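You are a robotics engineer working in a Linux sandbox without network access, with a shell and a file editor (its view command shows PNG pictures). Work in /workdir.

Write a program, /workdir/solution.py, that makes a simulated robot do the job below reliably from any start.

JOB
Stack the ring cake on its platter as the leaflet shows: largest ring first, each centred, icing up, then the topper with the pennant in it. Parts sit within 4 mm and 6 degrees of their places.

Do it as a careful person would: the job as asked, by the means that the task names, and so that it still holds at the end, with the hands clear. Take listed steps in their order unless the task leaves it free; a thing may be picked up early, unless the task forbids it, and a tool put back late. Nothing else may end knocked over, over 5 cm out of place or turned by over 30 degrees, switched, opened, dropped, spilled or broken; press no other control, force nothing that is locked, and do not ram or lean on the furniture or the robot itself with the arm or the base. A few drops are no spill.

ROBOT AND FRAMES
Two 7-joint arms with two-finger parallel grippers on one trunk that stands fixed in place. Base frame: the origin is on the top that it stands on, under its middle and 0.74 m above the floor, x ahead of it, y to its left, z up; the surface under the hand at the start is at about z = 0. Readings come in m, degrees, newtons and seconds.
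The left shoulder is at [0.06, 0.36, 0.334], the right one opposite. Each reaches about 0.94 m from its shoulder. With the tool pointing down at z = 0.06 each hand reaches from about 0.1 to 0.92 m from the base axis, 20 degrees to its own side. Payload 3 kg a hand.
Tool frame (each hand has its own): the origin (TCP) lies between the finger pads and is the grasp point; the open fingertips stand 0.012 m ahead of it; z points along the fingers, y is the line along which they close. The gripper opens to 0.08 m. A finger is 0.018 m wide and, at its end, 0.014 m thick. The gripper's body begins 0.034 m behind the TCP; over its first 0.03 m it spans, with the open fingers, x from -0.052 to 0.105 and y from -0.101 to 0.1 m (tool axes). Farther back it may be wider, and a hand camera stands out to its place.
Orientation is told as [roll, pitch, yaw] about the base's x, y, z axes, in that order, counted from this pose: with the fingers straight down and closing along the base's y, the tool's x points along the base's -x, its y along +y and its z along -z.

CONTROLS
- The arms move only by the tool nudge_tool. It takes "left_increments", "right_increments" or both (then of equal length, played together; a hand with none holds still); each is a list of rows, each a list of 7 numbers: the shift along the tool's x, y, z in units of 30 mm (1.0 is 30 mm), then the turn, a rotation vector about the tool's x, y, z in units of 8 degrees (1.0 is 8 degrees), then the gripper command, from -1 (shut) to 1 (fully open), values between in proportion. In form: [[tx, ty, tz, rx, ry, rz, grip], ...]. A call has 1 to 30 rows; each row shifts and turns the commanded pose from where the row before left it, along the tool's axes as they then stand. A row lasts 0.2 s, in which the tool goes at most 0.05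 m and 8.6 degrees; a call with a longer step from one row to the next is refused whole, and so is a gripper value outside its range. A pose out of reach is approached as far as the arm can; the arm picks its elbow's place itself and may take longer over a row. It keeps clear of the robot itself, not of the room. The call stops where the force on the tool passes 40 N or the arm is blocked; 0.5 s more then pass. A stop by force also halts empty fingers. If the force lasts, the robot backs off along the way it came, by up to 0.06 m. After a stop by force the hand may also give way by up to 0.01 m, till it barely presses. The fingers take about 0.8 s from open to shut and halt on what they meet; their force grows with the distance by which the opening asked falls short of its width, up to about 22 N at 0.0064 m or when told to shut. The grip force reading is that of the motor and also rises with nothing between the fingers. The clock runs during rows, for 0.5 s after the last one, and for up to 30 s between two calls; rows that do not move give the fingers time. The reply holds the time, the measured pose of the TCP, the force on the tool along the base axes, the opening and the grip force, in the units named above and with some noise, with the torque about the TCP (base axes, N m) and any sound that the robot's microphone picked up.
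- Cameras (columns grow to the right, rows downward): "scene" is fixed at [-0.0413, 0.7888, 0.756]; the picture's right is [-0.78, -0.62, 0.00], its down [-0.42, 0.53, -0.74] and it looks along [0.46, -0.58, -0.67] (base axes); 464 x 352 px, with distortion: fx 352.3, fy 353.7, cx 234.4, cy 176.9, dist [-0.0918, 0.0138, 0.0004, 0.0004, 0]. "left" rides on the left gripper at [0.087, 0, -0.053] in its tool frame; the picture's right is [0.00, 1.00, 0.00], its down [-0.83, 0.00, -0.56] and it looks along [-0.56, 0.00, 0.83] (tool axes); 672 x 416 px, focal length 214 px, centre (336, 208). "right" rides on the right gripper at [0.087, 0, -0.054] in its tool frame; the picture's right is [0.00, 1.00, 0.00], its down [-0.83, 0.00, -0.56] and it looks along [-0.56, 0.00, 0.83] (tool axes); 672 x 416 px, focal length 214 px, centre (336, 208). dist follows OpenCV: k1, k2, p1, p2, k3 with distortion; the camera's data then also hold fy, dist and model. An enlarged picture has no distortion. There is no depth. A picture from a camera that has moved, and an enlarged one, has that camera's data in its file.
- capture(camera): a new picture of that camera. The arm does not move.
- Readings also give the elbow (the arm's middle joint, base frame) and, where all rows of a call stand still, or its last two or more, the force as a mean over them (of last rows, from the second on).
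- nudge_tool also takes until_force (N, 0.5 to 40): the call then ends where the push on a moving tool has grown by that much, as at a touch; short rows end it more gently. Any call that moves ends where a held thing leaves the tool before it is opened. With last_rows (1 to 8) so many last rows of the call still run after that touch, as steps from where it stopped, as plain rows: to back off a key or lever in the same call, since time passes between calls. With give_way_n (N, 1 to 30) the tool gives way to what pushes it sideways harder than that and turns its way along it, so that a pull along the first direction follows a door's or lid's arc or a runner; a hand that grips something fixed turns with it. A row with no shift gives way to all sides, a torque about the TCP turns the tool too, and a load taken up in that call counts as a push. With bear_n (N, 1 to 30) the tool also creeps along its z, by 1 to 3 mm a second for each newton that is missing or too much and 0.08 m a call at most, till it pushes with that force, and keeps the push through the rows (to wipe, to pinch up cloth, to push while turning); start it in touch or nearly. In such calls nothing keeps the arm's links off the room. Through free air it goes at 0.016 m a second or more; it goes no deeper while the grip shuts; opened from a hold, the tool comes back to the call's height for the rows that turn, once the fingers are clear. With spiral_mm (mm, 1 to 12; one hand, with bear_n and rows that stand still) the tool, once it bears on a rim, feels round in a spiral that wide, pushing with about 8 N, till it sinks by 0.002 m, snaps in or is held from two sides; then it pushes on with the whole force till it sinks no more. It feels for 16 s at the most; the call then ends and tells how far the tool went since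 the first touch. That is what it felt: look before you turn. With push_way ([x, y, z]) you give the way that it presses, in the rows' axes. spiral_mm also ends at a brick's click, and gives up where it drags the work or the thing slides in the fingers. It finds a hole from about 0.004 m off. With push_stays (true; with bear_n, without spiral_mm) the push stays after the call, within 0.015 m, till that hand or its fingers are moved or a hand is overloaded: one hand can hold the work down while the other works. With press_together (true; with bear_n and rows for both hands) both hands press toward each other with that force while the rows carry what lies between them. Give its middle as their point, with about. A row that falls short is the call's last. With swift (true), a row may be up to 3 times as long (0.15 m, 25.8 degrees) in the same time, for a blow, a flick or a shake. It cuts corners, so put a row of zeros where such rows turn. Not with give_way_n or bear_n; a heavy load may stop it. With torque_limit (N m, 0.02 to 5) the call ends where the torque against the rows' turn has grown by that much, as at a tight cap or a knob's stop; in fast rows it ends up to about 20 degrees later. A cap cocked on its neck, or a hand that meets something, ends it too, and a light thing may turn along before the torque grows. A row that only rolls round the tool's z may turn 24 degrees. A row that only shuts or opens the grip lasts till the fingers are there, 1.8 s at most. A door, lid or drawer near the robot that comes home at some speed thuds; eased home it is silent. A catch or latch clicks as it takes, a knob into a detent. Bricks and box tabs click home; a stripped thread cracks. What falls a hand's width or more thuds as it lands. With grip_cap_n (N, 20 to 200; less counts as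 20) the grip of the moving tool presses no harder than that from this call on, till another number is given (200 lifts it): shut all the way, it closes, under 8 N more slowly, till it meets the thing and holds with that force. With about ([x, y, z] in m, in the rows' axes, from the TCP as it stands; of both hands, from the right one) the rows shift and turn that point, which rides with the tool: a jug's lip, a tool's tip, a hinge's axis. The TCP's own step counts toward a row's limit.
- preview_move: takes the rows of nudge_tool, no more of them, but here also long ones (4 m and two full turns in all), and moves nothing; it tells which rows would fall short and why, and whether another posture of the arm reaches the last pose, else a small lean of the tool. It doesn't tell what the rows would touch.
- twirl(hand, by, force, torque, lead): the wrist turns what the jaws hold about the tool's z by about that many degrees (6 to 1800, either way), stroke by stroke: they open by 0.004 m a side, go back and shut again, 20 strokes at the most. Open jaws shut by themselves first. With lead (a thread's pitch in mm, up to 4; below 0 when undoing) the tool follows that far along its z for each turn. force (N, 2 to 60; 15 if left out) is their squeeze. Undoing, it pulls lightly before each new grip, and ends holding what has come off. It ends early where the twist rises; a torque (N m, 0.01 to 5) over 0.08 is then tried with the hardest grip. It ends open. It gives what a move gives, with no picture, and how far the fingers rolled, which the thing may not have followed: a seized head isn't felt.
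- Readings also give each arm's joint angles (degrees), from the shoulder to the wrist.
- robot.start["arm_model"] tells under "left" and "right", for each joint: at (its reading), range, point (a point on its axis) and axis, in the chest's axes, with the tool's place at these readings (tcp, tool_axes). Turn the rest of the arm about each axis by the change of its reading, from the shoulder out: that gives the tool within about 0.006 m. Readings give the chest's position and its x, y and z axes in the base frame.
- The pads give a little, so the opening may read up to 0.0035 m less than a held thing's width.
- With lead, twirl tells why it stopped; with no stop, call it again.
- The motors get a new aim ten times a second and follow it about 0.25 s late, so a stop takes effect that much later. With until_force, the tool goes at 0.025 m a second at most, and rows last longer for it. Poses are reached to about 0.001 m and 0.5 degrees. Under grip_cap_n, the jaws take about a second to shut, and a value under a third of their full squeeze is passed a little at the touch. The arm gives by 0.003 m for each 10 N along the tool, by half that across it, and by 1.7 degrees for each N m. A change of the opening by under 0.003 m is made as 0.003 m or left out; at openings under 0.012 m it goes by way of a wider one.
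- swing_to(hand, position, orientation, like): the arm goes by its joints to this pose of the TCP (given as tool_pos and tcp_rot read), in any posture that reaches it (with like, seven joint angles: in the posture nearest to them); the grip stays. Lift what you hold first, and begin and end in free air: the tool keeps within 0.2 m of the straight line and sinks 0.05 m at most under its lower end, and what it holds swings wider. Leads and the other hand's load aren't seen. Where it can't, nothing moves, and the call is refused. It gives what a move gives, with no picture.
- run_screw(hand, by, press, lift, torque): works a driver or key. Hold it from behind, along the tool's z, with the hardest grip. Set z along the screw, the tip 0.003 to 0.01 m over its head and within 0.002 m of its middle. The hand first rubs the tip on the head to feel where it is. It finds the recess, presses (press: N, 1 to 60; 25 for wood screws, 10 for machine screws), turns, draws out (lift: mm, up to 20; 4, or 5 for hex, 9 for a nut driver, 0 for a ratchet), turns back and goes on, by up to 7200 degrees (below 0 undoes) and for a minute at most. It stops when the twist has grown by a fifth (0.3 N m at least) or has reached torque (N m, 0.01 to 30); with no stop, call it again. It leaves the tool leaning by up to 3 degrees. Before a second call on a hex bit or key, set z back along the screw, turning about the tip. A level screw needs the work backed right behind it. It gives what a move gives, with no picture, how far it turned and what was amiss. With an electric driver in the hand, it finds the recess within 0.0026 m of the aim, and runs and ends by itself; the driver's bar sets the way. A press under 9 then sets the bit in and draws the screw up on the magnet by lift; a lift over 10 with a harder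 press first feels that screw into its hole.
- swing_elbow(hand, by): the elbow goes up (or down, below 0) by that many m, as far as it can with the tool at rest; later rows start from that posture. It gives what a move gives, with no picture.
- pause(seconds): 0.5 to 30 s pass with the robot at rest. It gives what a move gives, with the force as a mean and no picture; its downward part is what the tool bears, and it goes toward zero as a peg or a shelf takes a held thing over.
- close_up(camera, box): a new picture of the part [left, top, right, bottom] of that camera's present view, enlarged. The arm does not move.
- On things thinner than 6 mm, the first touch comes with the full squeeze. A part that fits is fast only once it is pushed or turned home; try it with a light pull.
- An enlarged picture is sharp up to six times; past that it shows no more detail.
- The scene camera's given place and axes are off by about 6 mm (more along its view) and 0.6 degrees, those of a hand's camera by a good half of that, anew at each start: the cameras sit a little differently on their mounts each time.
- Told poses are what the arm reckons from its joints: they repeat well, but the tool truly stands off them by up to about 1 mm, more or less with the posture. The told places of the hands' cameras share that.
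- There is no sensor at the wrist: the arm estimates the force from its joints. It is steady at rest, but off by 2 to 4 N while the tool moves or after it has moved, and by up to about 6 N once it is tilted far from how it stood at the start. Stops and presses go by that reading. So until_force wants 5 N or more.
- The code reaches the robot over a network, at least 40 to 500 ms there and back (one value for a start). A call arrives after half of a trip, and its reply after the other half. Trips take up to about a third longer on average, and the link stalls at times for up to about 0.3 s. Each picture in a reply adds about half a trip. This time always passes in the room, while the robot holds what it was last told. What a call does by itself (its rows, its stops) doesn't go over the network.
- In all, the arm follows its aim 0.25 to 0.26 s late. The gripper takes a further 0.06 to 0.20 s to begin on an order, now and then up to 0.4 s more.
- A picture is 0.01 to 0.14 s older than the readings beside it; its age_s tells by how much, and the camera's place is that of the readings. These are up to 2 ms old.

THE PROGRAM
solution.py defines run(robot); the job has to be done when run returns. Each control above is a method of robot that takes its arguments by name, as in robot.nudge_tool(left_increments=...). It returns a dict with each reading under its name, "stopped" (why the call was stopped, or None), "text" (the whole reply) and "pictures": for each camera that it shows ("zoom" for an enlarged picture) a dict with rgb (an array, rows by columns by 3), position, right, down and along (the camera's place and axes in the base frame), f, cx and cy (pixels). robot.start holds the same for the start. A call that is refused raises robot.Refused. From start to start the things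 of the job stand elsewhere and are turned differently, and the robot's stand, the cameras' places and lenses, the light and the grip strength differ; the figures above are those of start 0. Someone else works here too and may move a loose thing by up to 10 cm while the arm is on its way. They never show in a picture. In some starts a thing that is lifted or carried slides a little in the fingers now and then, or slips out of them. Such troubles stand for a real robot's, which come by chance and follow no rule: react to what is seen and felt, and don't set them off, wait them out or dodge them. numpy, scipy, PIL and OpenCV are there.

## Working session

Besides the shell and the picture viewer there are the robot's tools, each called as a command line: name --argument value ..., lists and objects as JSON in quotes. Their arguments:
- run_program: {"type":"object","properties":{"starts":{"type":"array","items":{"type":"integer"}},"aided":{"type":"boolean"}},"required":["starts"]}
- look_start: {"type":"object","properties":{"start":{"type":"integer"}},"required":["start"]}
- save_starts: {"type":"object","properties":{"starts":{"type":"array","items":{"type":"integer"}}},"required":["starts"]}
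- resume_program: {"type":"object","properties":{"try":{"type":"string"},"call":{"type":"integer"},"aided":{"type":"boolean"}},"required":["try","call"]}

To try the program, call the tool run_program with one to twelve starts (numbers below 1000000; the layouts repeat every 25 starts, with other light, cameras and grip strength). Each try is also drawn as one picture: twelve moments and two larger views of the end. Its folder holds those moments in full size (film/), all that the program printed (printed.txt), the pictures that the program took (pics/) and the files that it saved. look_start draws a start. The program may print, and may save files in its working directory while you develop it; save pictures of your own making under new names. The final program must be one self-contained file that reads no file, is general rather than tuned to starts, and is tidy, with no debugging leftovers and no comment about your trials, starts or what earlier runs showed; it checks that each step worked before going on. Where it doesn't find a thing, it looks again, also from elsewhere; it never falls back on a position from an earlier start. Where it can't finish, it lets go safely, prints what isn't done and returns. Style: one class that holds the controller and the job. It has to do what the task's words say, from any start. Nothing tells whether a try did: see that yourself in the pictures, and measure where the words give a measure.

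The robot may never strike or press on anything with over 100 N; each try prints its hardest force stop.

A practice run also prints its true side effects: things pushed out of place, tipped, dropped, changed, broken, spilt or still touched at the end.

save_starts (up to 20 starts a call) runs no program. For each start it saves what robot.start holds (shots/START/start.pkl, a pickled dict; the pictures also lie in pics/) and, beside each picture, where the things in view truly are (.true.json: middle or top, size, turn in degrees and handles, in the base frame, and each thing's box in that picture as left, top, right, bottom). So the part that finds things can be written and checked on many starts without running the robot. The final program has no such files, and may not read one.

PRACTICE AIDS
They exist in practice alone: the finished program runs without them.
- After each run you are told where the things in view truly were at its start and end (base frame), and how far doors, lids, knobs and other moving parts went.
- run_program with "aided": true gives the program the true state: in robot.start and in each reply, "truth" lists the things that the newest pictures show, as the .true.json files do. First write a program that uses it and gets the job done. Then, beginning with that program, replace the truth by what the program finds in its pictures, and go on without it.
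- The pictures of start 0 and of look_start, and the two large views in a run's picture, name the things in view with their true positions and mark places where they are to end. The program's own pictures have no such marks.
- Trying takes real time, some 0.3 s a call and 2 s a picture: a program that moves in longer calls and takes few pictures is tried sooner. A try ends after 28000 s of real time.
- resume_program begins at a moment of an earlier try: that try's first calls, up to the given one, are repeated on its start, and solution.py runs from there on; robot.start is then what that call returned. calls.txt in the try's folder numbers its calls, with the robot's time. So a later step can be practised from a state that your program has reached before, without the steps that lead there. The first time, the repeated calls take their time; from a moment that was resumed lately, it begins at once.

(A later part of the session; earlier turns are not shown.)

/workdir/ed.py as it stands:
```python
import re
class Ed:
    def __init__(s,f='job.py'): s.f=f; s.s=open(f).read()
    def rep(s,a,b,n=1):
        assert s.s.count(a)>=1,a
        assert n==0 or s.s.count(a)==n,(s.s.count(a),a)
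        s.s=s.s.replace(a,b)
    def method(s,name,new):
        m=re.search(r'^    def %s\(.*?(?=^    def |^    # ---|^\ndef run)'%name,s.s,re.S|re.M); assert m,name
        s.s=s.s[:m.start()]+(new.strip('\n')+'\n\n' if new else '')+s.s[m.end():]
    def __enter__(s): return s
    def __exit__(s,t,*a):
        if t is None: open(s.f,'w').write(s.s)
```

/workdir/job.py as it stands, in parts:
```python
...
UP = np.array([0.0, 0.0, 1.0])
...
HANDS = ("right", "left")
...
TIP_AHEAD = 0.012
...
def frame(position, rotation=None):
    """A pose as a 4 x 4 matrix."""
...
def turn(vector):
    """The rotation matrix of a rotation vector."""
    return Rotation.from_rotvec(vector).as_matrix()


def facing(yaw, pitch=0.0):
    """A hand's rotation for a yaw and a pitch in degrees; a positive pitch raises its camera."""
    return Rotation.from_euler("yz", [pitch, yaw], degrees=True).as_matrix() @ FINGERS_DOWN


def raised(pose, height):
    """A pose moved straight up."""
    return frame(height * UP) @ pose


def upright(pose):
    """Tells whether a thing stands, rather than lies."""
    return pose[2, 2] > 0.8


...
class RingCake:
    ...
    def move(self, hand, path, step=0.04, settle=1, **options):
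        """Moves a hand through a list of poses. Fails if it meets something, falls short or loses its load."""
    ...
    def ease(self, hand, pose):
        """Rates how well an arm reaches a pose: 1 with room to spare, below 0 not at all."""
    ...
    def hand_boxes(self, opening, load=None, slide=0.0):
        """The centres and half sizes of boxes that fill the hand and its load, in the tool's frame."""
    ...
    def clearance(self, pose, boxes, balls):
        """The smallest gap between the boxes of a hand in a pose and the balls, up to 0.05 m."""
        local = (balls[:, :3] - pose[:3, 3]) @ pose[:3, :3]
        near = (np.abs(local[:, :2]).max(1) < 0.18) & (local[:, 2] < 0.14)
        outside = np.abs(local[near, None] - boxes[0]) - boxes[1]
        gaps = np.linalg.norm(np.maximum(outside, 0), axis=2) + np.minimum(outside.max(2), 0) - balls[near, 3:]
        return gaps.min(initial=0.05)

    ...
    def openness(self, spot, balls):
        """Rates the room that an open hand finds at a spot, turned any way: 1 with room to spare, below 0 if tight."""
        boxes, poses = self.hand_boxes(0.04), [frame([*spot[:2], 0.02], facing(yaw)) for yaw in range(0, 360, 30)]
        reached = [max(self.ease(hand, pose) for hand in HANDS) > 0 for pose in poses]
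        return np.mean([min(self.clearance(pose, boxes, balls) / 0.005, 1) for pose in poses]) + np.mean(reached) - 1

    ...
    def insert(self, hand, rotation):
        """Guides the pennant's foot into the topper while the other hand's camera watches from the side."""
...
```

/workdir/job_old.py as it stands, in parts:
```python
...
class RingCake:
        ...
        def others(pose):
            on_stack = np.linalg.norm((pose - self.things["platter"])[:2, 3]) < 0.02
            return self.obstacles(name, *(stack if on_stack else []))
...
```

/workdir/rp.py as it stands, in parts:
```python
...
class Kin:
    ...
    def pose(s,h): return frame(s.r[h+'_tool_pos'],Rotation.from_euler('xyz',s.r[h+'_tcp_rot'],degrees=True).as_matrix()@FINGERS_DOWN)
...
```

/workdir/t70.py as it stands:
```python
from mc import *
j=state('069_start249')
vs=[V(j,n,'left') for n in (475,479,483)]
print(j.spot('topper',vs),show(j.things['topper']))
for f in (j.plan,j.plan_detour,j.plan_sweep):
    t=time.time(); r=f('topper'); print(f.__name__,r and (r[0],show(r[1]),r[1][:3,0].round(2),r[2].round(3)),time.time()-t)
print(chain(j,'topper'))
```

```bash
cd /workdir && for r in 246 249 250 251 253 254 256 257; do echo == $r; grep -A5 -E "^SWEEP" runs/072_start$r/out.txt | grep -E "SWEEP|!|SHORT|MOVED" | sed -e 's/nudge_tool stopped in//; s/the force on the tool changed by as much as was asked.*/FORCE/; s/tilt [0-9]* nudge_tool//' | cut -c1-170; done
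```

```text
== 246
SWEEP pennant ('right', [0.335, 0.148, 0.019], [0.065, 0.038, 0.0], [-0.14, 0.24, -0.96]) 480
   ! 692.8  row 7 (right hand): FORCE
   SHORT 3.2 [-0.6, -0.3, 0.8]
   MOVED pennant [0.376, 0.194, 0.024] [0.434, 0.236, 0.007]  698.4 L [0.1896, 0.71, 0.3539] R [0.3999, 0.1846, 0.0206]
SWEEP pennant ('right', [0.393, 0.186, 0.022], [0.039, 0.023, 0.0], [0.11, 0.37, -0.92]) 508
   ! 770.2  row 7 (right hand): FORCE
   SHORT 3.1 [1.2, -0.3, 0.1]
   MOVED pennant [0.434, 0.236, 0.007] [0.438, 0.235, 0.007]  772.9 L [0.1899, 0.7101, 0.3544] R [0.4038, 0.1916, 0.0237]
   ! 772.9  row 5 (right hand): FORCE
SWEEP pennant ('left', [0.455, 0.25, 0.022], [-0.0, -0.075, 0.0], [-0.26, -0.28, -0.92]) 536
   ! 839.7  row 6 (left hand): FORCE
   SHORT 3.2 [1.1, 1.2, 0.9]
   MOVED pennant [0.438, 0.235, 0.007] [0.438, 0.232, 0.014]  842.8 L [0.4559, 0.2272, 0.0251] R [0.1901, -0.7099, 0.354]
   ! 842.8  row 8 (left hand): FORCE
   MOVED pennant [0.438, 0.232, 0.014] [0.437, 0.234, 0.007]  844.0 L [0.4552, 0.2276, 0.074] R [0.1902, -0.7098, 0.354]
SWEEP pennant ('right', [0.395, 0.185, 0.019], [0.013, 0.008, 0.0], [-0.14, 0.24, -0.96]) 560
   ! 910.9  row 7 (right hand): FORCE
   SHORT 3.1 [-2.2, -1.8, 1.5]
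   MOVED pennant [0.437, 0.234, 0.007] [0.444, 0.241, 0.007]  913.6 L [0.19, 0.7102, 0.3543] R [0.4085, 0.1912, 0.0207]
SWEEP pennant ('right', [0.403, 0.204, 0.02], [0.028, 0.01, 0.0], [-0.09, 0.26, -0.96]) 588
   ! 987.0  row 6 (right hand): FORCE
   SHORT 3.2 [-0.6, 0.2, -0.1]
   MOVED pennant [0.444, 0.241, 0.007] [0.467, 0.252, 0.007]  990.4 L [0.19, 0.7096, 0.3537] R [0.4317, 0.2127, 0.0217]
SWEEP pennant ('right', [0.428, 0.215, 0.02], [0.014, 0.005, 0.0], [-0.09, 0.26, -0.96]) 616
   ! 1063.6  row 6 (right hand): FORCE
   SHORT 3.5 [-1.2, -1.2, 1.6]
   MOVED pennant [0.467, 0.252, 0.007] [0.477, 0.257, 0.007]  1066.2 L [0.1901, 0.7101, 0.3542] R [0.4423, 0.2189, 0.0217]
SWEEP pennant ('right', [0.434, 0.229, 0.022], [0.015, 0.003, 0.0], [0.21, 0.32, -0.92]) 644
   ! 1134.1  row 7 (right hand): FORCE
   SHORT 3.1 [0.6, -0.3, -0.1]
SWEEP pennant ('right', [0.435, 0.229, 0.022], [0.015, 0.003, 0.0], [0.21, 0.32, -0.92]) 672
   ! 1212.5  row 8 (right hand): FORCE
   SHORT 3.1 [0.8, -1.4, 0.5]
SWEEP pennant ('right', [0.438, 0.215, 0.022], [0.014, 0.005, 0.0], [0.15, 0.35, -0.92]) 700
   ! 1291.2  row 7 (right hand): FORCE
   SHORT 3.0 [0.9, -1.0, 0.3]
   MOVED pennant [0.477, 0.256, 0.007] [0.481, 0.26, 0.007]  1293.7 L [0.1902, 0.7102, 0.3541] R [0.447, 0.2183, 0.0242]
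   ! 1293.7  row 4 (right hand): FORCE
== 249
SWEEP topper ('right', [0.425, 0.235, 0.019], [0.0, 0.06, 0.0], [-0.28, 0.0, -0.96]) 423
   ! 625.0  row 8 (right hand): FORCE
   SHORT 3.0 [0.1, 0.0, 3.0]
   MOVED topper [0.422, 0.276, 0.02] [0.407, 0.317, 0.02]  630.0 L [0.1901, 0.7101, 0.3542] R [0.4256, 0.2946, 0.0204]
SWEEP pennant ('right', [0.324, 0.145, 0.019], [0.075, -0.0, 0.0], [0.0, 0.28, -0.96]) 558
   ! 881.0  row 7 (right hand): FORCE
   SHORT 3.1 [-1.2, 0.0, 1.7]
   MOVED pennant [0.386, 0.16, 0.007] [0.423, 0.187, 0.007]  886.8 L [0.19, 0.7097, 0.3539] R [0.3977, 0.1436, 0.0205]
== 250
SWEEP topper ('left', [0.412, 0.254, 0.022], [0.038, 0.065, 0.0], [-0.37, -0.11, -0.92]) 426
   ! 655.8  row 7 (left hand): FORCE
   SHORT 2.9 [-0.8, -0.2, -0.3]
   MOVED topper [0.426, 0.3, 0.02] [0.428, 0.305, 0.02]  658.9 L [0.4206, 0.2665, 0.0239] R [0.1902, -0.7099, 0.3545]
   ! 658.9  row 6 (left hand): FORCE
SWEEP pennant ('right', [0.39, 0.186, 0.019], [0.048, -0.057, 0.0], [-0.18, 0.21, -0.96]) 556
   ! 906.1  row 7 (right hand): FORCE
   SHORT 3.3 [-1.9, -1.4, -0.2]
   MOVED pennant [0.411, 0.159, 0.007] [0.456, 0.107, 0.007]  912.0 L [0.1896, 0.71, 0.3541] R [0.4384, 0.1279, 0.0209]
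== 251
SWEEP topper ('left', [0.448, 0.273, 0.019], [0.013, 0.074, 0.0], [-0.27, 0.05, -0.96]) 425
   ! 621.9  row 6 (left hand): FORCE
   SHORT 3.5 [-0.1, -0.3, 2.3]
   MOVED topper [0.472, 0.314, 0.02] [0.481, 0.327, 0.02]  625.2 L [0.4523, 0.2959, 0.0212] R [0.19, -0.7095, 0.3535]
   ! 625.2  row 8 (left hand): FORCE
SWEEP pennant ('right', [0.324, 0.146, 0.019], [0.07, 0.026, 0.0], [-0.09, 0.26, -0.96]) 554
   ! 864.6  row 7 (right hand): FORCE
   SHORT 3.4 [-1.3, -1.0, 1.4]
   MOVED pennant [0.367, 0.189, 0.025] [0.429, 0.221, 0.007]  870.4 L [0.1903, 0.7101, 0.3542] R [0.3932, 0.1714, 0.0207]
SWEEP pennant ('right', [0.424, 0.241, 0.022], [-0.013, -0.074, 0.0], [-0.21, 0.32, -0.92]) 582
   ! 948.8  row 6 (right hand): FORCE
   SHORT 3.4 [-1.1, -0.4, 0.7]
   MOVED pennant [0.429, 0.221, 0.007] [0.425, 0.211, 0.007]  952.7 L [0.1902, 0.7099, 0.3543] R [0.4193, 0.2075, 0.0248]
   ! 952.7  row 10 (right hand): FORCE
== 253
SWEEP topper ('right', [0.426, 0.157, 0.022], [-0.013, 0.074, 0.0], [-0.21, -0.32, -0.92]) 423
   ! 584.7  row 5 (right hand): FORCE
   SHORT 4.0 [1.3, -1.5, 1.0]
   MOVED topper [0.422, 0.206, 0.02] [0.422, 0.216, 0.02]  587.6 L [0.19, 0.71, 0.3539] R [0.425, 0.1775, 0.0276]
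   ! 587.6  row 7 (right hand): FORCE
SWEEP pennant ('right', [0.393, 0.14, 0.022], [0.039, -0.046, 0.0], [0.04, 0.38, -0.92]) 549
   ! 793.6  row 5 (right hand): FORCE
   SHORT 4.1 [0.7, -0.3, 0.8]
   MOVED pennant [0.418, 0.116, 0.007] [0.453, 0.075, 0.007]  798.4 L [0.19, 0.7097, 0.354] R [0.4322, 0.0933, 0.0249]
== 254
SWEEP topper ('left', [0.434, 0.197, 0.022], [0.026, 0.07, 0.0], [-0.34, -0.17, -0.92]) 425
   ! 746.0  row 6 (left hand): FORCE
   SHORT 3.4 [2.0, 1.3, -0.9]
   MOVED topper [0.425, 0.241, 0.02] [0.422, 0.249, 0.02]  752.3 L [0.4604, 0.2677, 0.0235] R [0.1897, -0.7098, 0.3542]
SWEEP pennant ('left', [0.497, 0.103, 0.017], [-0.014, 0.005, 0.0], [0.0, 0.0, -1.0]) 547
   ! 996.4  row 6 (left hand): FORCE
   SHORT 3.4 [-0.6, 1.1, -0.8]
== 256
SWEEP topper ('right', [0.404, 0.236, 0.019], [0.0, 0.075, 0.0], [-0.28, 0.0, -0.96]) 431
   ! 631.5  row 7 (right hand): FORCE
   SHORT 3.3 [-1.3, -1.3, 0.4]
   MOVED topper [0.402, 0.277, 0.026] [0.383, 0.332, 0.026]  637.2 L [0.1902, 0.7104, 0.3535] R [0.4043, 0.31, 0.0207]
SWEEP pennant ('left', [0.515, 0.176, 0.022], [-0.015, 0.0, 0.0], [0.26, 0.28, -0.92]) 565
   ! 875.0  row 7 (left hand): FORCE
   SHORT 3.7 [-1.1, 0.5, -0.7]
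== 257
SWEEP topper ('left', [0.415, 0.266, 0.019], [0.048, 0.057, 0.0], [-0.21, 0.18, -0.96]) 425
   ! 698.7  row 7 (left hand): FORCE
   SHORT 3.3 [-0.2, 0.1, -0.2]
   MOVED topper [0.416, 0.305, 0.02] [0.419, 0.31, 0.02]  704.8 L [0.4632, 0.3226, 0.0205] R [0.19, -0.7101, 0.3537]
SWEEP pennant ('right', [0.503, 0.169, 0.022], [-0.034, -0.029, 0.0], [0.38, -0.04, -0.92]) 555
   ! 961.2  row 5 (right hand): FORCE
   SHORT 4.0 [1.9, 1.1, 2.6]
   MOVED pennant [0.464, 0.162, 0.007] [0.451, 0.154, 0.007]  964.8 L [0.1901, 0.7097, 0.3543] R [0.4868, 0.1556, 0.0255]
   ! 964.8  row 8 (right hand): FORCE
```

```bash
cd /workdir && cat > e2.py <<'EOF'
from ed import Ed
with Ed() as e:
    e.rep('''    def openness(self, spot, balls):
        """Rates the room that an open hand finds at a spot, turned any way: 1 with room to spare, below 0 if tight."""
        boxes, poses = self.hand_boxes(0.04), [frame([*spot[:2], 0.02], facing(yaw)) for yaw in range(0, 360, 30)]
        reached = [max(self.ease(hand, pose) for hand in HANDS) > 0 for pose in poses]
        return np.mean([min(self.clearance(pose, boxes, balls) / 0.005, 1) for pose in poses]) + np.mean(reached) - 1
''','''    def openness(self, own, others):
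        """Rates the room round a part that fills the balls `own`, and that which an open hand finds over it."""
        spot, boxes = own[:, :2].mean(0), self.hand_boxes(0.04)
        poses = [frame([*spot, 0.02], facing(yaw)) for yaw in range(0, 360, 30)]
        reached = np.mean([max(self.ease(hand, pose) for hand in HANDS) > 0 for pose in poses])
        room = np.mean([min(self.clearance(pose, boxes, others) / 0.005, 1) for pose in poses])
        gaps = np.linalg.norm(own[:, None, :3] - others[:, :3], axis=2) - own[:, 3:] - others[:, 3]
        return reached + room + gaps.min(initial=0.03) / 0.03
''')
    e.rep('''            gains = {length: self.openness(middle + length * way, others) for length in np.arange(0.015, 0.08, 0.015)}
''','''            gains = {length: self.openness(own + [*length * way, 0], others) for length in np.arange(0.02, 0.09, 0.015)}
''')
    e.rep('''                    score = gain + ease / 5 + 3 * length - 20 * abs(offset) - (abs(pitch) + abs(roll)) / 200
                    score -= 0.6 * way @ pose[:3, 2] * (name == "pennant")
''','''                    score = gain + ease / 5 + 5 * length - 20 * abs(offset) - (abs(pitch) + abs(roll)) / 80
                    score -= 4 * max(0, way @ rotation[:, 2]) + 0.6 * way @ pose[:3, 2] * (name == "pennant")
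''')
    e.rep('''        """Chooses a hand and a level stroke of its shut fingertips that pushes a part into the open."""
''','''        """Chooses a hand and a level stroke of its shut fingertips that pushes a part into the open.

        Fingers that lean with their tips ahead tend to ride up on the part, and are the last choice.
        """
''')
    e.rep('''        grasp = self.things[name] @ grip
        self.move(hand, [raised(grasp, 0.024)], settle=0)
        if name == "pennant" and not upright(self.things[name]):
''','''        grasp = self.things[name] @ grip
        self.move(hand, [raised(grasp, 0.024)], settle=0)
        if name == "pennant" and not upright(self.things[name]):  # both fingertips have to reach the board
            level = turn([np.arctan(-grasp[2, 1] / grasp[2, 2]), 0, 0])
            grasp = grasp @ frame(TIP_AHEAD * UP, level) @ frame(-TIP_AHEAD * UP)
''')
EOF
python e2.py; awk 'length>120' job.py; python t70.py & python mc.py 069_start246 pennant 24; wait
```

```text
True ([0.48, 0.3001, 0.0252], [-0.03, 0.95, -0.32])
plan None 0.043814659118652344
plan_detour None 0.34926629066467285
plan_sweep ('left', ([0.5163, 0.3125, 0.0221], [0.15, -0.35, -0.92]), array([-0.9 ,  0.33, -0.28]), array([-0.047,  0.017,  0.   ])) 11.260836839675903
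sD
pennant {'D': 17, 'P': 5, 'sD': 2} 49.22562003135681
```

```bash
cd /workdir && (python mc.py 069_start249 topper 30 & python mc.py 069_start249 pennant 40; wait)
```

```text
   ss- [0.512, -0.081] head -136 gap 0.015 [0.526, -0.052]
   - [0.497, -0.08] head 19 gap 0.009 [0.497, -0.08]
pennant {'D': 29, 'P': 8, 'sD': 3} 86.8303451538086
   - [0.491, -0.007] head -26 gap -0.000 [0.491, -0.007]
   - [0.508, -0.076] head 51 gap 0.006 [0.508, -0.076]
topper {'D': 22, 'ss-': 1, 'P': 2, '-': 3, 'ssD': 2} 169.58174920082092
```

```bash
cd /workdir && cp job.py job_v11b.py && cat > dev4.py <<'EOF'
import sys; sys.path.insert(0,'/workdir')
import dev,dev3,numpy as np
def run(robot):
    k=int(np.asarray(robot.start['pictures']['left']['rgb']).sum())
    if k%3==0: dev3.run(robot)
    else: dev.run(robot,{'topper':1,'pennant':3})
EOF
printf 'import sys; sys.path.insert(0,"/workdir")\nimport dev4\ndef run(robot): dev4.run(robot)\n' > solution.py
```

```text
(no output)
```

run_program --starts '[246,247,248,249,251,252,255,257]' --aided true

```text
start 246: the program ran to its end; ended at 1267 s after 758 calls; force stops 0; side effects: none; picture: runs/073_start246/film.png
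truly, at the start (base frame, m): almond cake ring middle [0.44, -0.205, 0.012], turned -90.0 degrees; almond cake ring middle [0.445, -0.025, 0.012], turned -90.0 degrees; almond cake ring middle [0.45, 0.495, 0.012], turned -90.0 degrees; almond cake ring middle [0.285, 0.055, 0.012], turned -90.0 degrees; almond cake ring middle [0.31, 0.435, 0.012], turned -90.0 degrees; almond cake ring middle [0.295, -0.09, 0.012], turned -90.0 degrees; almond cake ring middle [0.29, -0.225, 0.012], turned -90.0 degrees; almond cake ring middle [0.47, 0.12, 0.012], turned -90.0 degrees; almond cake ring middle [0.465, 0.36, 0.012], turned -90.0 degrees; almond cake ring middle [0.33, 0.548, 0.012], turned -90.0 degrees; almond cake ring middle [0.44, -0.205, 0.012], turned -90.0 degrees; striped cake topper middle [0.485, 0.275, 0.029], turned -90.0 degrees; cake pennant middle [0.485, 0.19, 0.046], turned -90.0 degrees; ring cake leaflet middle [0.63, 0.145, 0.133], turned -90.0 degrees; cake platter middle [0.3, 0.25, 0.015], turned -90.0 degrees
truly, at the end (base frame, m): almond cake ring middle [0.303, 0.263, 0.032], turned 11.0 degrees; almond cake ring middle [0.302, 0.262, 0.045], turned -64.0 degrees; almond cake ring middle [0.304, 0.263, 0.058], turned -139.0 degrees; almond cake ring middle [0.303, 0.263, 0.071], turned -64.0 degrees; almond cake ring middle [0.302, 0.263, 0.084], turned -138.0 degrees; almond cake ring middle [0.303, 0.262, 0.097], turned -63.0 degrees; almond cake ring middle [0.303, 0.262, 0.11], turned -77.0 degrees; almond cake ring middle [0.302, 0.262, 0.123], turned -63.0 degrees; almond cake ring middle [0.303, 0.262, 0.136], turned -108.0 degrees; almond cake ring middle [0.303, 0.263, 0.149], turned -153.0 degrees; almond cake ring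 middle [0.303, 0.263, 0.162], turned -49.0 degrees; striped cake topper middle [0.303, 0.263, 0.178], turned -88.0 degrees; cake pennant middle [0.537, 0.281, 0.022], turned -1.0 degrees

start 247: the program ran to its end; ended at 883 s after 565 calls; force stops 0; side effects: none; picture: runs/073_start247/film.png
truly, at the start (base frame, m): almond cake ring middle [0.44, -0.205, 0.012], turned -90.0 degrees; almond cake ring middle [0.445, -0.025, 0.012], turned -90.0 degrees; almond cake ring middle [0.45, 0.495, 0.012], turned -90.0 degrees; almond cake ring middle [0.285, 0.055, 0.012], turned -90.0 degrees; almond cake ring middle [0.31, 0.435, 0.012], turned -90.0 degrees; almond cake ring middle [0.295, -0.09, 0.012], turned -90.0 degrees; almond cake ring middle [0.29, -0.225, 0.012], turned -90.0 degrees; almond cake ring middle [0.47, 0.12, 0.012], turned -90.0 degrees; almond cake ring middle [0.465, 0.36, 0.012], turned -90.0 degrees; almond cake ring middle [0.33, 0.548, 0.012], turned -90.0 degrees; almond cake ring middle [0.44, -0.205, 0.012], turned -90.0 degrees; striped cake topper middle [0.485, 0.275, 0.029], turned -90.0 degrees; cake pennant middle [0.485, 0.19, 0.046], turned -90.0 degrees; ring cake leaflet middle [0.63, 0.145, 0.133], turned -90.0 degrees; pastry board middle [0.36, 0.145, 0.013], turned -90.0 degrees; yellow t-shirt middle [0.356, -0.375, 0.045], its own corners (two of the hem, then the upper outer ends) [[0.354, -0.438, 0.007], [0.351, -0.386, 0.006], [0.452, -0.319, 0.006], [0.273, -0.424, 0.006]], the middle of its top edge [0.38, -0.322, 0.021], 16% lying open
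truly, at the end (base frame, m): almond cake ring middle [0.3, 0.25, 0.032], turned 10.0 degrees; almond cake ring middle [0.299, 0.249, 0.045], turned -65.0 degrees; almond cake ring middle [0.3, 0.249, 0.058], turned -140.0 degrees; almond cake ring middle [0.3, 0.25, 0.071], turned -65.0 degrees; almond cake ring middle [0.3, 0.249, 0.084], turned -141.0 degrees; almond cake ring middle [0.3, 0.25, 0.097], turned -66.0 degrees; almond cake ring middle [0.3, 0.25, 0.11], turned -80.0 degrees; almond cake ring middle [0.3, 0.25, 0.123], turned -66.0 degrees; almond cake ring middle [0.3, 0.25, 0.136], turned -111.0 degrees; almond cake ring middle [0.3, 0.249, 0.149], turned -157.0 degrees; almond cake ring middle [0.3, 0.25, 0.162], turned -81.0 degrees; striped cake topper middle [0.3, 0.25, 0.178], turned -88.0 degrees; cake pennant middle [0.315, 0.263, 0.215], turned 41.0 degrees

start 248: the program ran to its end; ended at 1092 s after 715 calls; force stops 0; side effects: none; picture: runs/073_start248/film.png
truly, at the start (base frame, m): almond cake ring middle [0.44, -0.205, 0.012], turned -90.0 degrees; almond cake ring middle [0.445, -0.025, 0.012], turned -90.0 degrees; almond cake ring middle [0.45, 0.495, 0.012], turned -90.0 degrees; almond cake ring middle [0.285, 0.055, 0.012], turned -90.0 degrees; almond cake ring middle [0.31, 0.435, 0.012], turned -90.0 degrees; almond cake ring middle [0.295, -0.09, 0.012], turned -90.0 degrees; almond cake ring middle [0.29, -0.225, 0.012], turned -90.0 degrees; almond cake ring middle [0.47, 0.12, 0.012], turned -90.0 degrees; almond cake ring middle [0.465, 0.36, 0.012], turned -90.0 degrees; almond cake ring middle [0.33, 0.548, 0.012], turned -90.0 degrees; almond cake ring middle [0.44, -0.205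, 0.012], turned -90.0 degrees; striped cake topper middle [0.485, 0.275, 0.029], turned -90.0 degrees; cake pennant middle [0.485, 0.19, 0.046], turned -90.0 degrees; ring cake leaflet middle [0.63, 0.145, 0.133], turned -90.0 degrees; cake platter middle [0.3, 0.25, 0.015], turned -90.0 degrees; pastry board middle [0.36, 0.145, 0.013], turned -90.0 degrees
truly, at the end (base frame, m): almond cake ring middle [0.3, 0.25, 0.032], turned 10.0 degrees; almond cake ring middle [0.301, 0.249, 0.045], turned -65.0 degrees; almond cake ring middle [0.3, 0.25, 0.058], turned -140.0 degrees; almond cake ring middle [0.301, 0.25, 0.071], turned -95.0 degrees; almond cake ring middle [0.301, 0.25, 0.084], turned -140.0 degrees; almond cake ring middle [0.301, 0.25, 0.097], turned -65.0 degrees; almond cake ring middle [0.301, 0.249, 0.11], turned -80.0 degrees; almond cake ring middle [0.3, 0.251, 0.123], turned -66.0 degrees; almond cake ring middle [0.3, 0.25, 0.136], turned -112.0 degrees; almond cake ring middle [0.3, 0.251, 0.149], turned -157.0 degrees; almond cake ring middle [0.302, 0.25, 0.162], turned -53.0 degrees; striped cake topper middle [0.301, 0.25, 0.178], turned -75.0 degrees; cake pennant middle [0.345, 0.183, 0.032], turned 58.0 degrees

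start 249: the program ran to its end; ended at 751 s after 512 calls; force stops 0; side effects: none; picture: runs/073_start249/film.png
truly, at the start (base frame, m): almond cake ring middle [0.44, -0.205, 0.012], turned -90.0 degrees; almond cake ring middle [0.445, -0.025, 0.012], turned -90.0 degrees; almond cake ring middle [0.45, 0.495, 0.012], turned -90.0 degrees; almond cake ring middle [0.285, 0.055, 0.012], turned -90.0 degrees; almond cake ring middle [0.31, 0.435, 0.012], turned -90.0 degrees; almond cake ring middle [0.295, -0.09, 0.012], turned -90.0 degrees; almond cake ring middle [0.29, -0.225, 0.012], turned -90.0 degrees; almond cake ring middle [0.47, 0.12, 0.012], turned -90.0 degrees; almond cake ring middle [0.465, 0.36, 0.012], turned -90.0 degrees; almond cake ring middle [0.33, 0.548, 0.012], turned -90.0 degrees; almond cake ring middle [0.44, -0.205, 0.012], turned -90.0 degrees; striped cake topper middle [0.485, 0.275, 0.029], turned -90.0 degrees; cake pennant middle [0.485, 0.19, 0.046], turned -90.0 degrees; ring cake leaflet middle [0.63, 0.145, 0.133], turned -90.0 degrees; pastry board middle [0.36, 0.145, 0.013], turned -90.0 degrees; cake platter middle [0.3, 0.25, 0.015], turned -90.0 degrees
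truly, at the end (base frame, m): almond cake ring middle [0.301, 0.251, 0.032], turned 10.0 degrees; almond cake ring middle [0.299, 0.249, 0.045], turned -65.0 degrees; almond cake ring middle [0.3, 0.25, 0.058], turned -140.0 degrees; almond cake ring middle [0.3, 0.25, 0.071], turned -95.0 degrees; almond cake ring middle [0.3, 0.25, 0.084], turned -140.0 degrees; almond cake ring middle [0.3, 0.25, 0.097], turned -66.0 degrees; almond cake ring middle [0.3, 0.249, 0.11], turned -81.0 degrees; almond cake ring middle [0.3, 0.251, 0.123], turned -67.0 degrees; almond cake ring middle [0.3, 0.25, 0.136], turned -113.0 degrees; almond cake ring middle [0.3, 0.25, 0.149], turned -159.0 degrees; almond cake ring middle [0.3, 0.25, 0.162], turned -83.0 degrees; striped cake topper middle [0.301, 0.25, 0.178], turned -89.0 degrees; cake pennant middle [0.282, 0.244, 0.216], turned -160.0 degrees

start 251: the program ran to its end; ended at 1148 s after 773 calls; force stops 0; side effects: none; picture: runs/073_start251/film.png
truly, at the start (base frame, m): almond cake ring middle [0.44, -0.205, 0.012], turned -90.0 degrees; almond cake ring middle [0.445, -0.025, 0.012], turned -90.0 degrees; almond cake ring middle [0.45, 0.495, 0.012], turned -90.0 degrees; almond cake ring middle [0.285, 0.055, 0.012], turned -90.0 degrees; almond cake ring middle [0.31, 0.435, 0.012], turned -90.0 degrees; almond cake ring middle [0.295, -0.09, 0.012], turned -90.0 degrees; almond cake ring middle [0.274, -0.222, 0.012], turned 20.0 degrees; almond cake ring middle [0.47, 0.12, 0.012], turned -90.0 degrees; almond cake ring middle [0.446, 0.347, 0.012], turned -2.0 degrees; almond cake ring middle [0.33, 0.548, 0.012], turned -90.0 degrees; almond cake ring middle [0.44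, -0.205, 0.012], turned -90.0 degrees; striped cake topper middle [0.485, 0.275, 0.029], turned -90.0 degrees; cake pennant middle [0.485, 0.19, 0.046], turned -90.0 degrees; ring cake leaflet middle [0.63, 0.145, 0.133], turned -90.0 degrees; cake platter middle [0.3, 0.25, 0.015], turned -90.0 degrees; pastry board middle [0.36, 0.145, 0.013], turned -90.0 degrees
truly, at the end (base frame, m): almond cake ring middle [0.3, 0.25, 0.032], turned 10.0 degrees; almond cake ring middle [0.3, 0.25, 0.045], turned -65.0 degrees; almond cake ring middle [0.3, 0.251, 0.058], turned -140.0 degrees; almond cake ring middle [0.3, 0.25, 0.071], turned -95.0 degrees; almond cake ring middle [0.3, 0.25, 0.084], turned -140.0 degrees; almond cake ring middle [0.301, 0.25, 0.097], turned -65.0 degrees; almond cake ring middle [0.3, 0.249, 0.11], turned 41.0 degrees; almond cake ring middle [0.301, 0.25, 0.123], turned -65.0 degrees; almond cake ring middle [0.3, 0.25, 0.136], turned -22.0 degrees; almond cake ring middle [0.3, 0.251, 0.149], turned -157.0 degrees; almond cake ring middle [0.3, 0.25, 0.162], turned -81.0 degrees; striped cake topper middle [0.3, 0.25, 0.178], turned -78.0 degrees; cake pennant middle [0.407, -0.005, 0.007], turned -87.0 degrees

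start 252: the program ran to its end; ended at 794 s after 568 calls; force stops 0; side effects: none; picture: runs/073_start252/film.png
truly, at the start (base frame, m): almond cake ring middle [0.44, -0.205, 0.012], turned -90.0 degrees; almond cake ring middle [0.445, -0.025, 0.012], turned -90.0 degrees; almond cake ring middle [0.45, 0.495, 0.012], turned -90.0 degrees; almond cake ring middle [0.285, 0.055, 0.012], turned -90.0 degrees; almond cake ring middle [0.31, 0.435, 0.012], turned -90.0 degrees; almond cake ring middle [0.295, -0.09, 0.012], turned -90.0 degrees; almond cake ring middle [0.29, -0.225, 0.012], turned -90.0 degrees; almond cake ring middle [0.47, 0.12, 0.012], turned -90.0 degrees; almond cake ring middle [0.448, 0.346, 0.012], turned 7.0 degrees; almond cake ring middle [0.33, 0.548, 0.012], turned -90.0 degrees; almond cake ring middle [0.44, -0.205, 0.012], turned -90.0 degrees; striped cake topper middle [0.485, 0.275, 0.029], turned -90.0 degrees; cake pennant middle [0.485, 0.19, 0.046], turned -90.0 degrees; ring cake leaflet middle [0.63, 0.145, 0.133], turned -90.0 degrees; cake platter middle [0.3, 0.25, 0.015], turned -90.0 degrees; pastry board middle [0.36, 0.145, 0.013], turned -90.0 degrees
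truly, at the end (base frame, m): almond cake ring middle [0.299, 0.249, 0.032], turned 10.0 degrees; almond cake ring middle [0.299, 0.25, 0.045], turned -66.0 degrees; almond cake ring middle [0.301, 0.251, 0.058], turned -141.0 degrees; almond cake ring middle [0.298, 0.25, 0.071], turned -97.0 degrees; almond cake ring middle [0.3, 0.25, 0.084], turned -142.0 degrees; almond cake ring middle [0.299, 0.249, 0.097], turned -67.0 degrees; almond cake ring middle [0.299, 0.25, 0.11], turned -82.0 degrees; almond cake ring middle [0.3, 0.251, 0.123], turned -68.0 degrees; almond cake ring middle [0.3, 0.251, 0.136], turned -23.0 degrees; almond cake ring middle [0.3, 0.25, 0.149], turned -159.0 degrees; almond cake ring middle [0.299, 0.25, 0.162], turned -84.0 degrees; striped cake topper middle [0.3, 0.25, 0.178], turned -89.0 degrees; cake pennant middle [0.283, 0.24, 0.215], turned -147.0 degrees

start 255: the program ran to its end; ended at 1148 s after 747 calls; force stops 0; side effects: none; picture: runs/073_start255/film.png
truly, at the start (base frame, m): almond cake ring middle [0.44, -0.205, 0.012], turned -90.0 degrees; almond cake ring middle [0.445, -0.025, 0.012], turned -90.0 degrees; almond cake ring middle [0.45, 0.495, 0.012], turned -90.0 degrees; almond cake ring middle [0.285, 0.055, 0.012], turned -90.0 degrees; almond cake ring middle [0.31, 0.435, 0.012], turned -90.0 degrees; almond cake ring middle [0.295, -0.09, 0.012], turned -90.0 degrees; almond cake ring middle [0.29, -0.225, 0.012], turned -90.0 degrees; almond cake ring middle [0.47, 0.12, 0.012], turned -90.0 degrees; almond cake ring middle [0.457, 0.351, 0.012], turned 117.0 degrees; almond cake ring middle [0.314, 0.541, 0.012], turned 102.0 degrees; almond cake ring middle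 [0.44, -0.205, 0.012], turned -90.0 degrees; striped cake topper middle [0.485, 0.275, 0.029], turned -90.0 degrees; cake pennant middle [0.485, 0.19, 0.046], turned -90.0 degrees; ring cake leaflet middle [0.63, 0.145, 0.133], turned -90.0 degrees; cake platter middle [0.3, 0.25, 0.015], turned -90.0 degrees; pastry board middle [0.36, 0.145, 0.013], turned -90.0 degrees
truly, at the end (base frame, m): almond cake ring middle [0.3, 0.249, 0.032], turned 10.0 degrees; almond cake ring middle [0.299, 0.249, 0.045], turned -65.0 degrees; almond cake ring middle [0.3, 0.25, 0.058], turned -140.0 degrees; almond cake ring middle [0.3, 0.25, 0.071], turned -95.0 degrees; almond cake ring middle [0.3, 0.25, 0.084], turned -140.0 degrees; almond cake ring middle [0.299, 0.25, 0.097], turned -65.0 degrees; almond cake ring middle [0.3, 0.25, 0.11], turned -80.0 degrees; almond cake ring middle [0.3, 0.25, 0.123], turned -65.0 degrees; almond cake ring middle [0.3, 0.25, 0.136], turned 99.0 degrees; almond cake ring middle [0.3, 0.249, 0.149], turned 53.0 degrees; almond cake ring middle [0.301, 0.25, 0.162], turned -52.0 degrees; striped cake topper middle [0.174, 0.294, 0.015], turned -102.0 degrees; cake pennant middle [0.485, 0.19, 0.046], turned -90.0 degrees

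start 257: the program ran to its end; ended at 913 s after 549 calls; force stops 0; side effects: none; picture: runs/073_start257/film.png
truly, at the start (base frame, m): almond cake ring middle [0.44, -0.205, 0.012], turned -90.0 degrees; almond cake ring middle [0.445, -0.025, 0.012], turned -90.0 degrees; almond cake ring middle [0.511, 0.494, 0.012], turned -79.0 degrees; almond cake ring middle [0.285, 0.055, 0.012], turned -90.0 degrees; almond cake ring middle [0.31, 0.435, 0.012], turned -90.0 degrees; almond cake ring middle [0.295, -0.09, 0.012], turned -90.0 degrees; almond cake ring middle [0.271, -0.213, 0.012], turned -117.0 degrees; almond cake ring middle [0.47, 0.12, 0.012], turned -90.0 degrees; almond cake ring middle [0.46, 0.348, 0.012], turned -172.0 degrees; almond cake ring middle [0.338, 0.576, 0.012], turned -93.0 degrees; almond cake ring middle [0.44, -0.205, 0.012], turned -90.0 degrees; striped cake topper middle [0.485, 0.275, 0.029], turned -90.0 degrees; cake pennant middle [0.485, 0.19, 0.046], turned -90.0 degrees; ring cake leaflet middle [0.63, 0.145, 0.133], turned -90.0 degrees; cake platter middle [0.3, 0.25, 0.015], turned -90.0 degrees; pastry board middle [0.36, 0.145, 0.013], turned -90.0 degrees
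truly, at the end (base frame, m): almond cake ring middle [0.3, 0.248, 0.032], turned 0.0 degrees; almond cake ring middle [0.3, 0.249, 0.045], turned -45.0 degrees; almond cake ring middle [0.299, 0.25, 0.058], turned -120.0 degrees; almond cake ring middle [0.3, 0.25, 0.071], turned -74.0 degrees; almond cake ring middle [0.3, 0.25, 0.084], turned -119.0 degrees; almond cake ring middle [0.3, 0.248, 0.097], turned -74.0 degrees; almond cake ring middle [0.3, 0.249, 0.11], turned -89.0 degrees; almond cake ring middle [0.301, 0.249, 0.123], turned -73.0 degrees; almond cake ring middle [0.3, 0.25, 0.136], turned -178.0 degrees; almond cake ring middle [0.3, 0.25, 0.149], turned -164.0 degrees; almond cake ring middle [0.301, 0.249, 0.162], turned -30.0 degrees; striped cake topper middle [0.301, 0.249, 0.178], turned -82.0 degrees; cake pennant middle [0.282, 0.243, 0.216], turned -161.0 degrees
```

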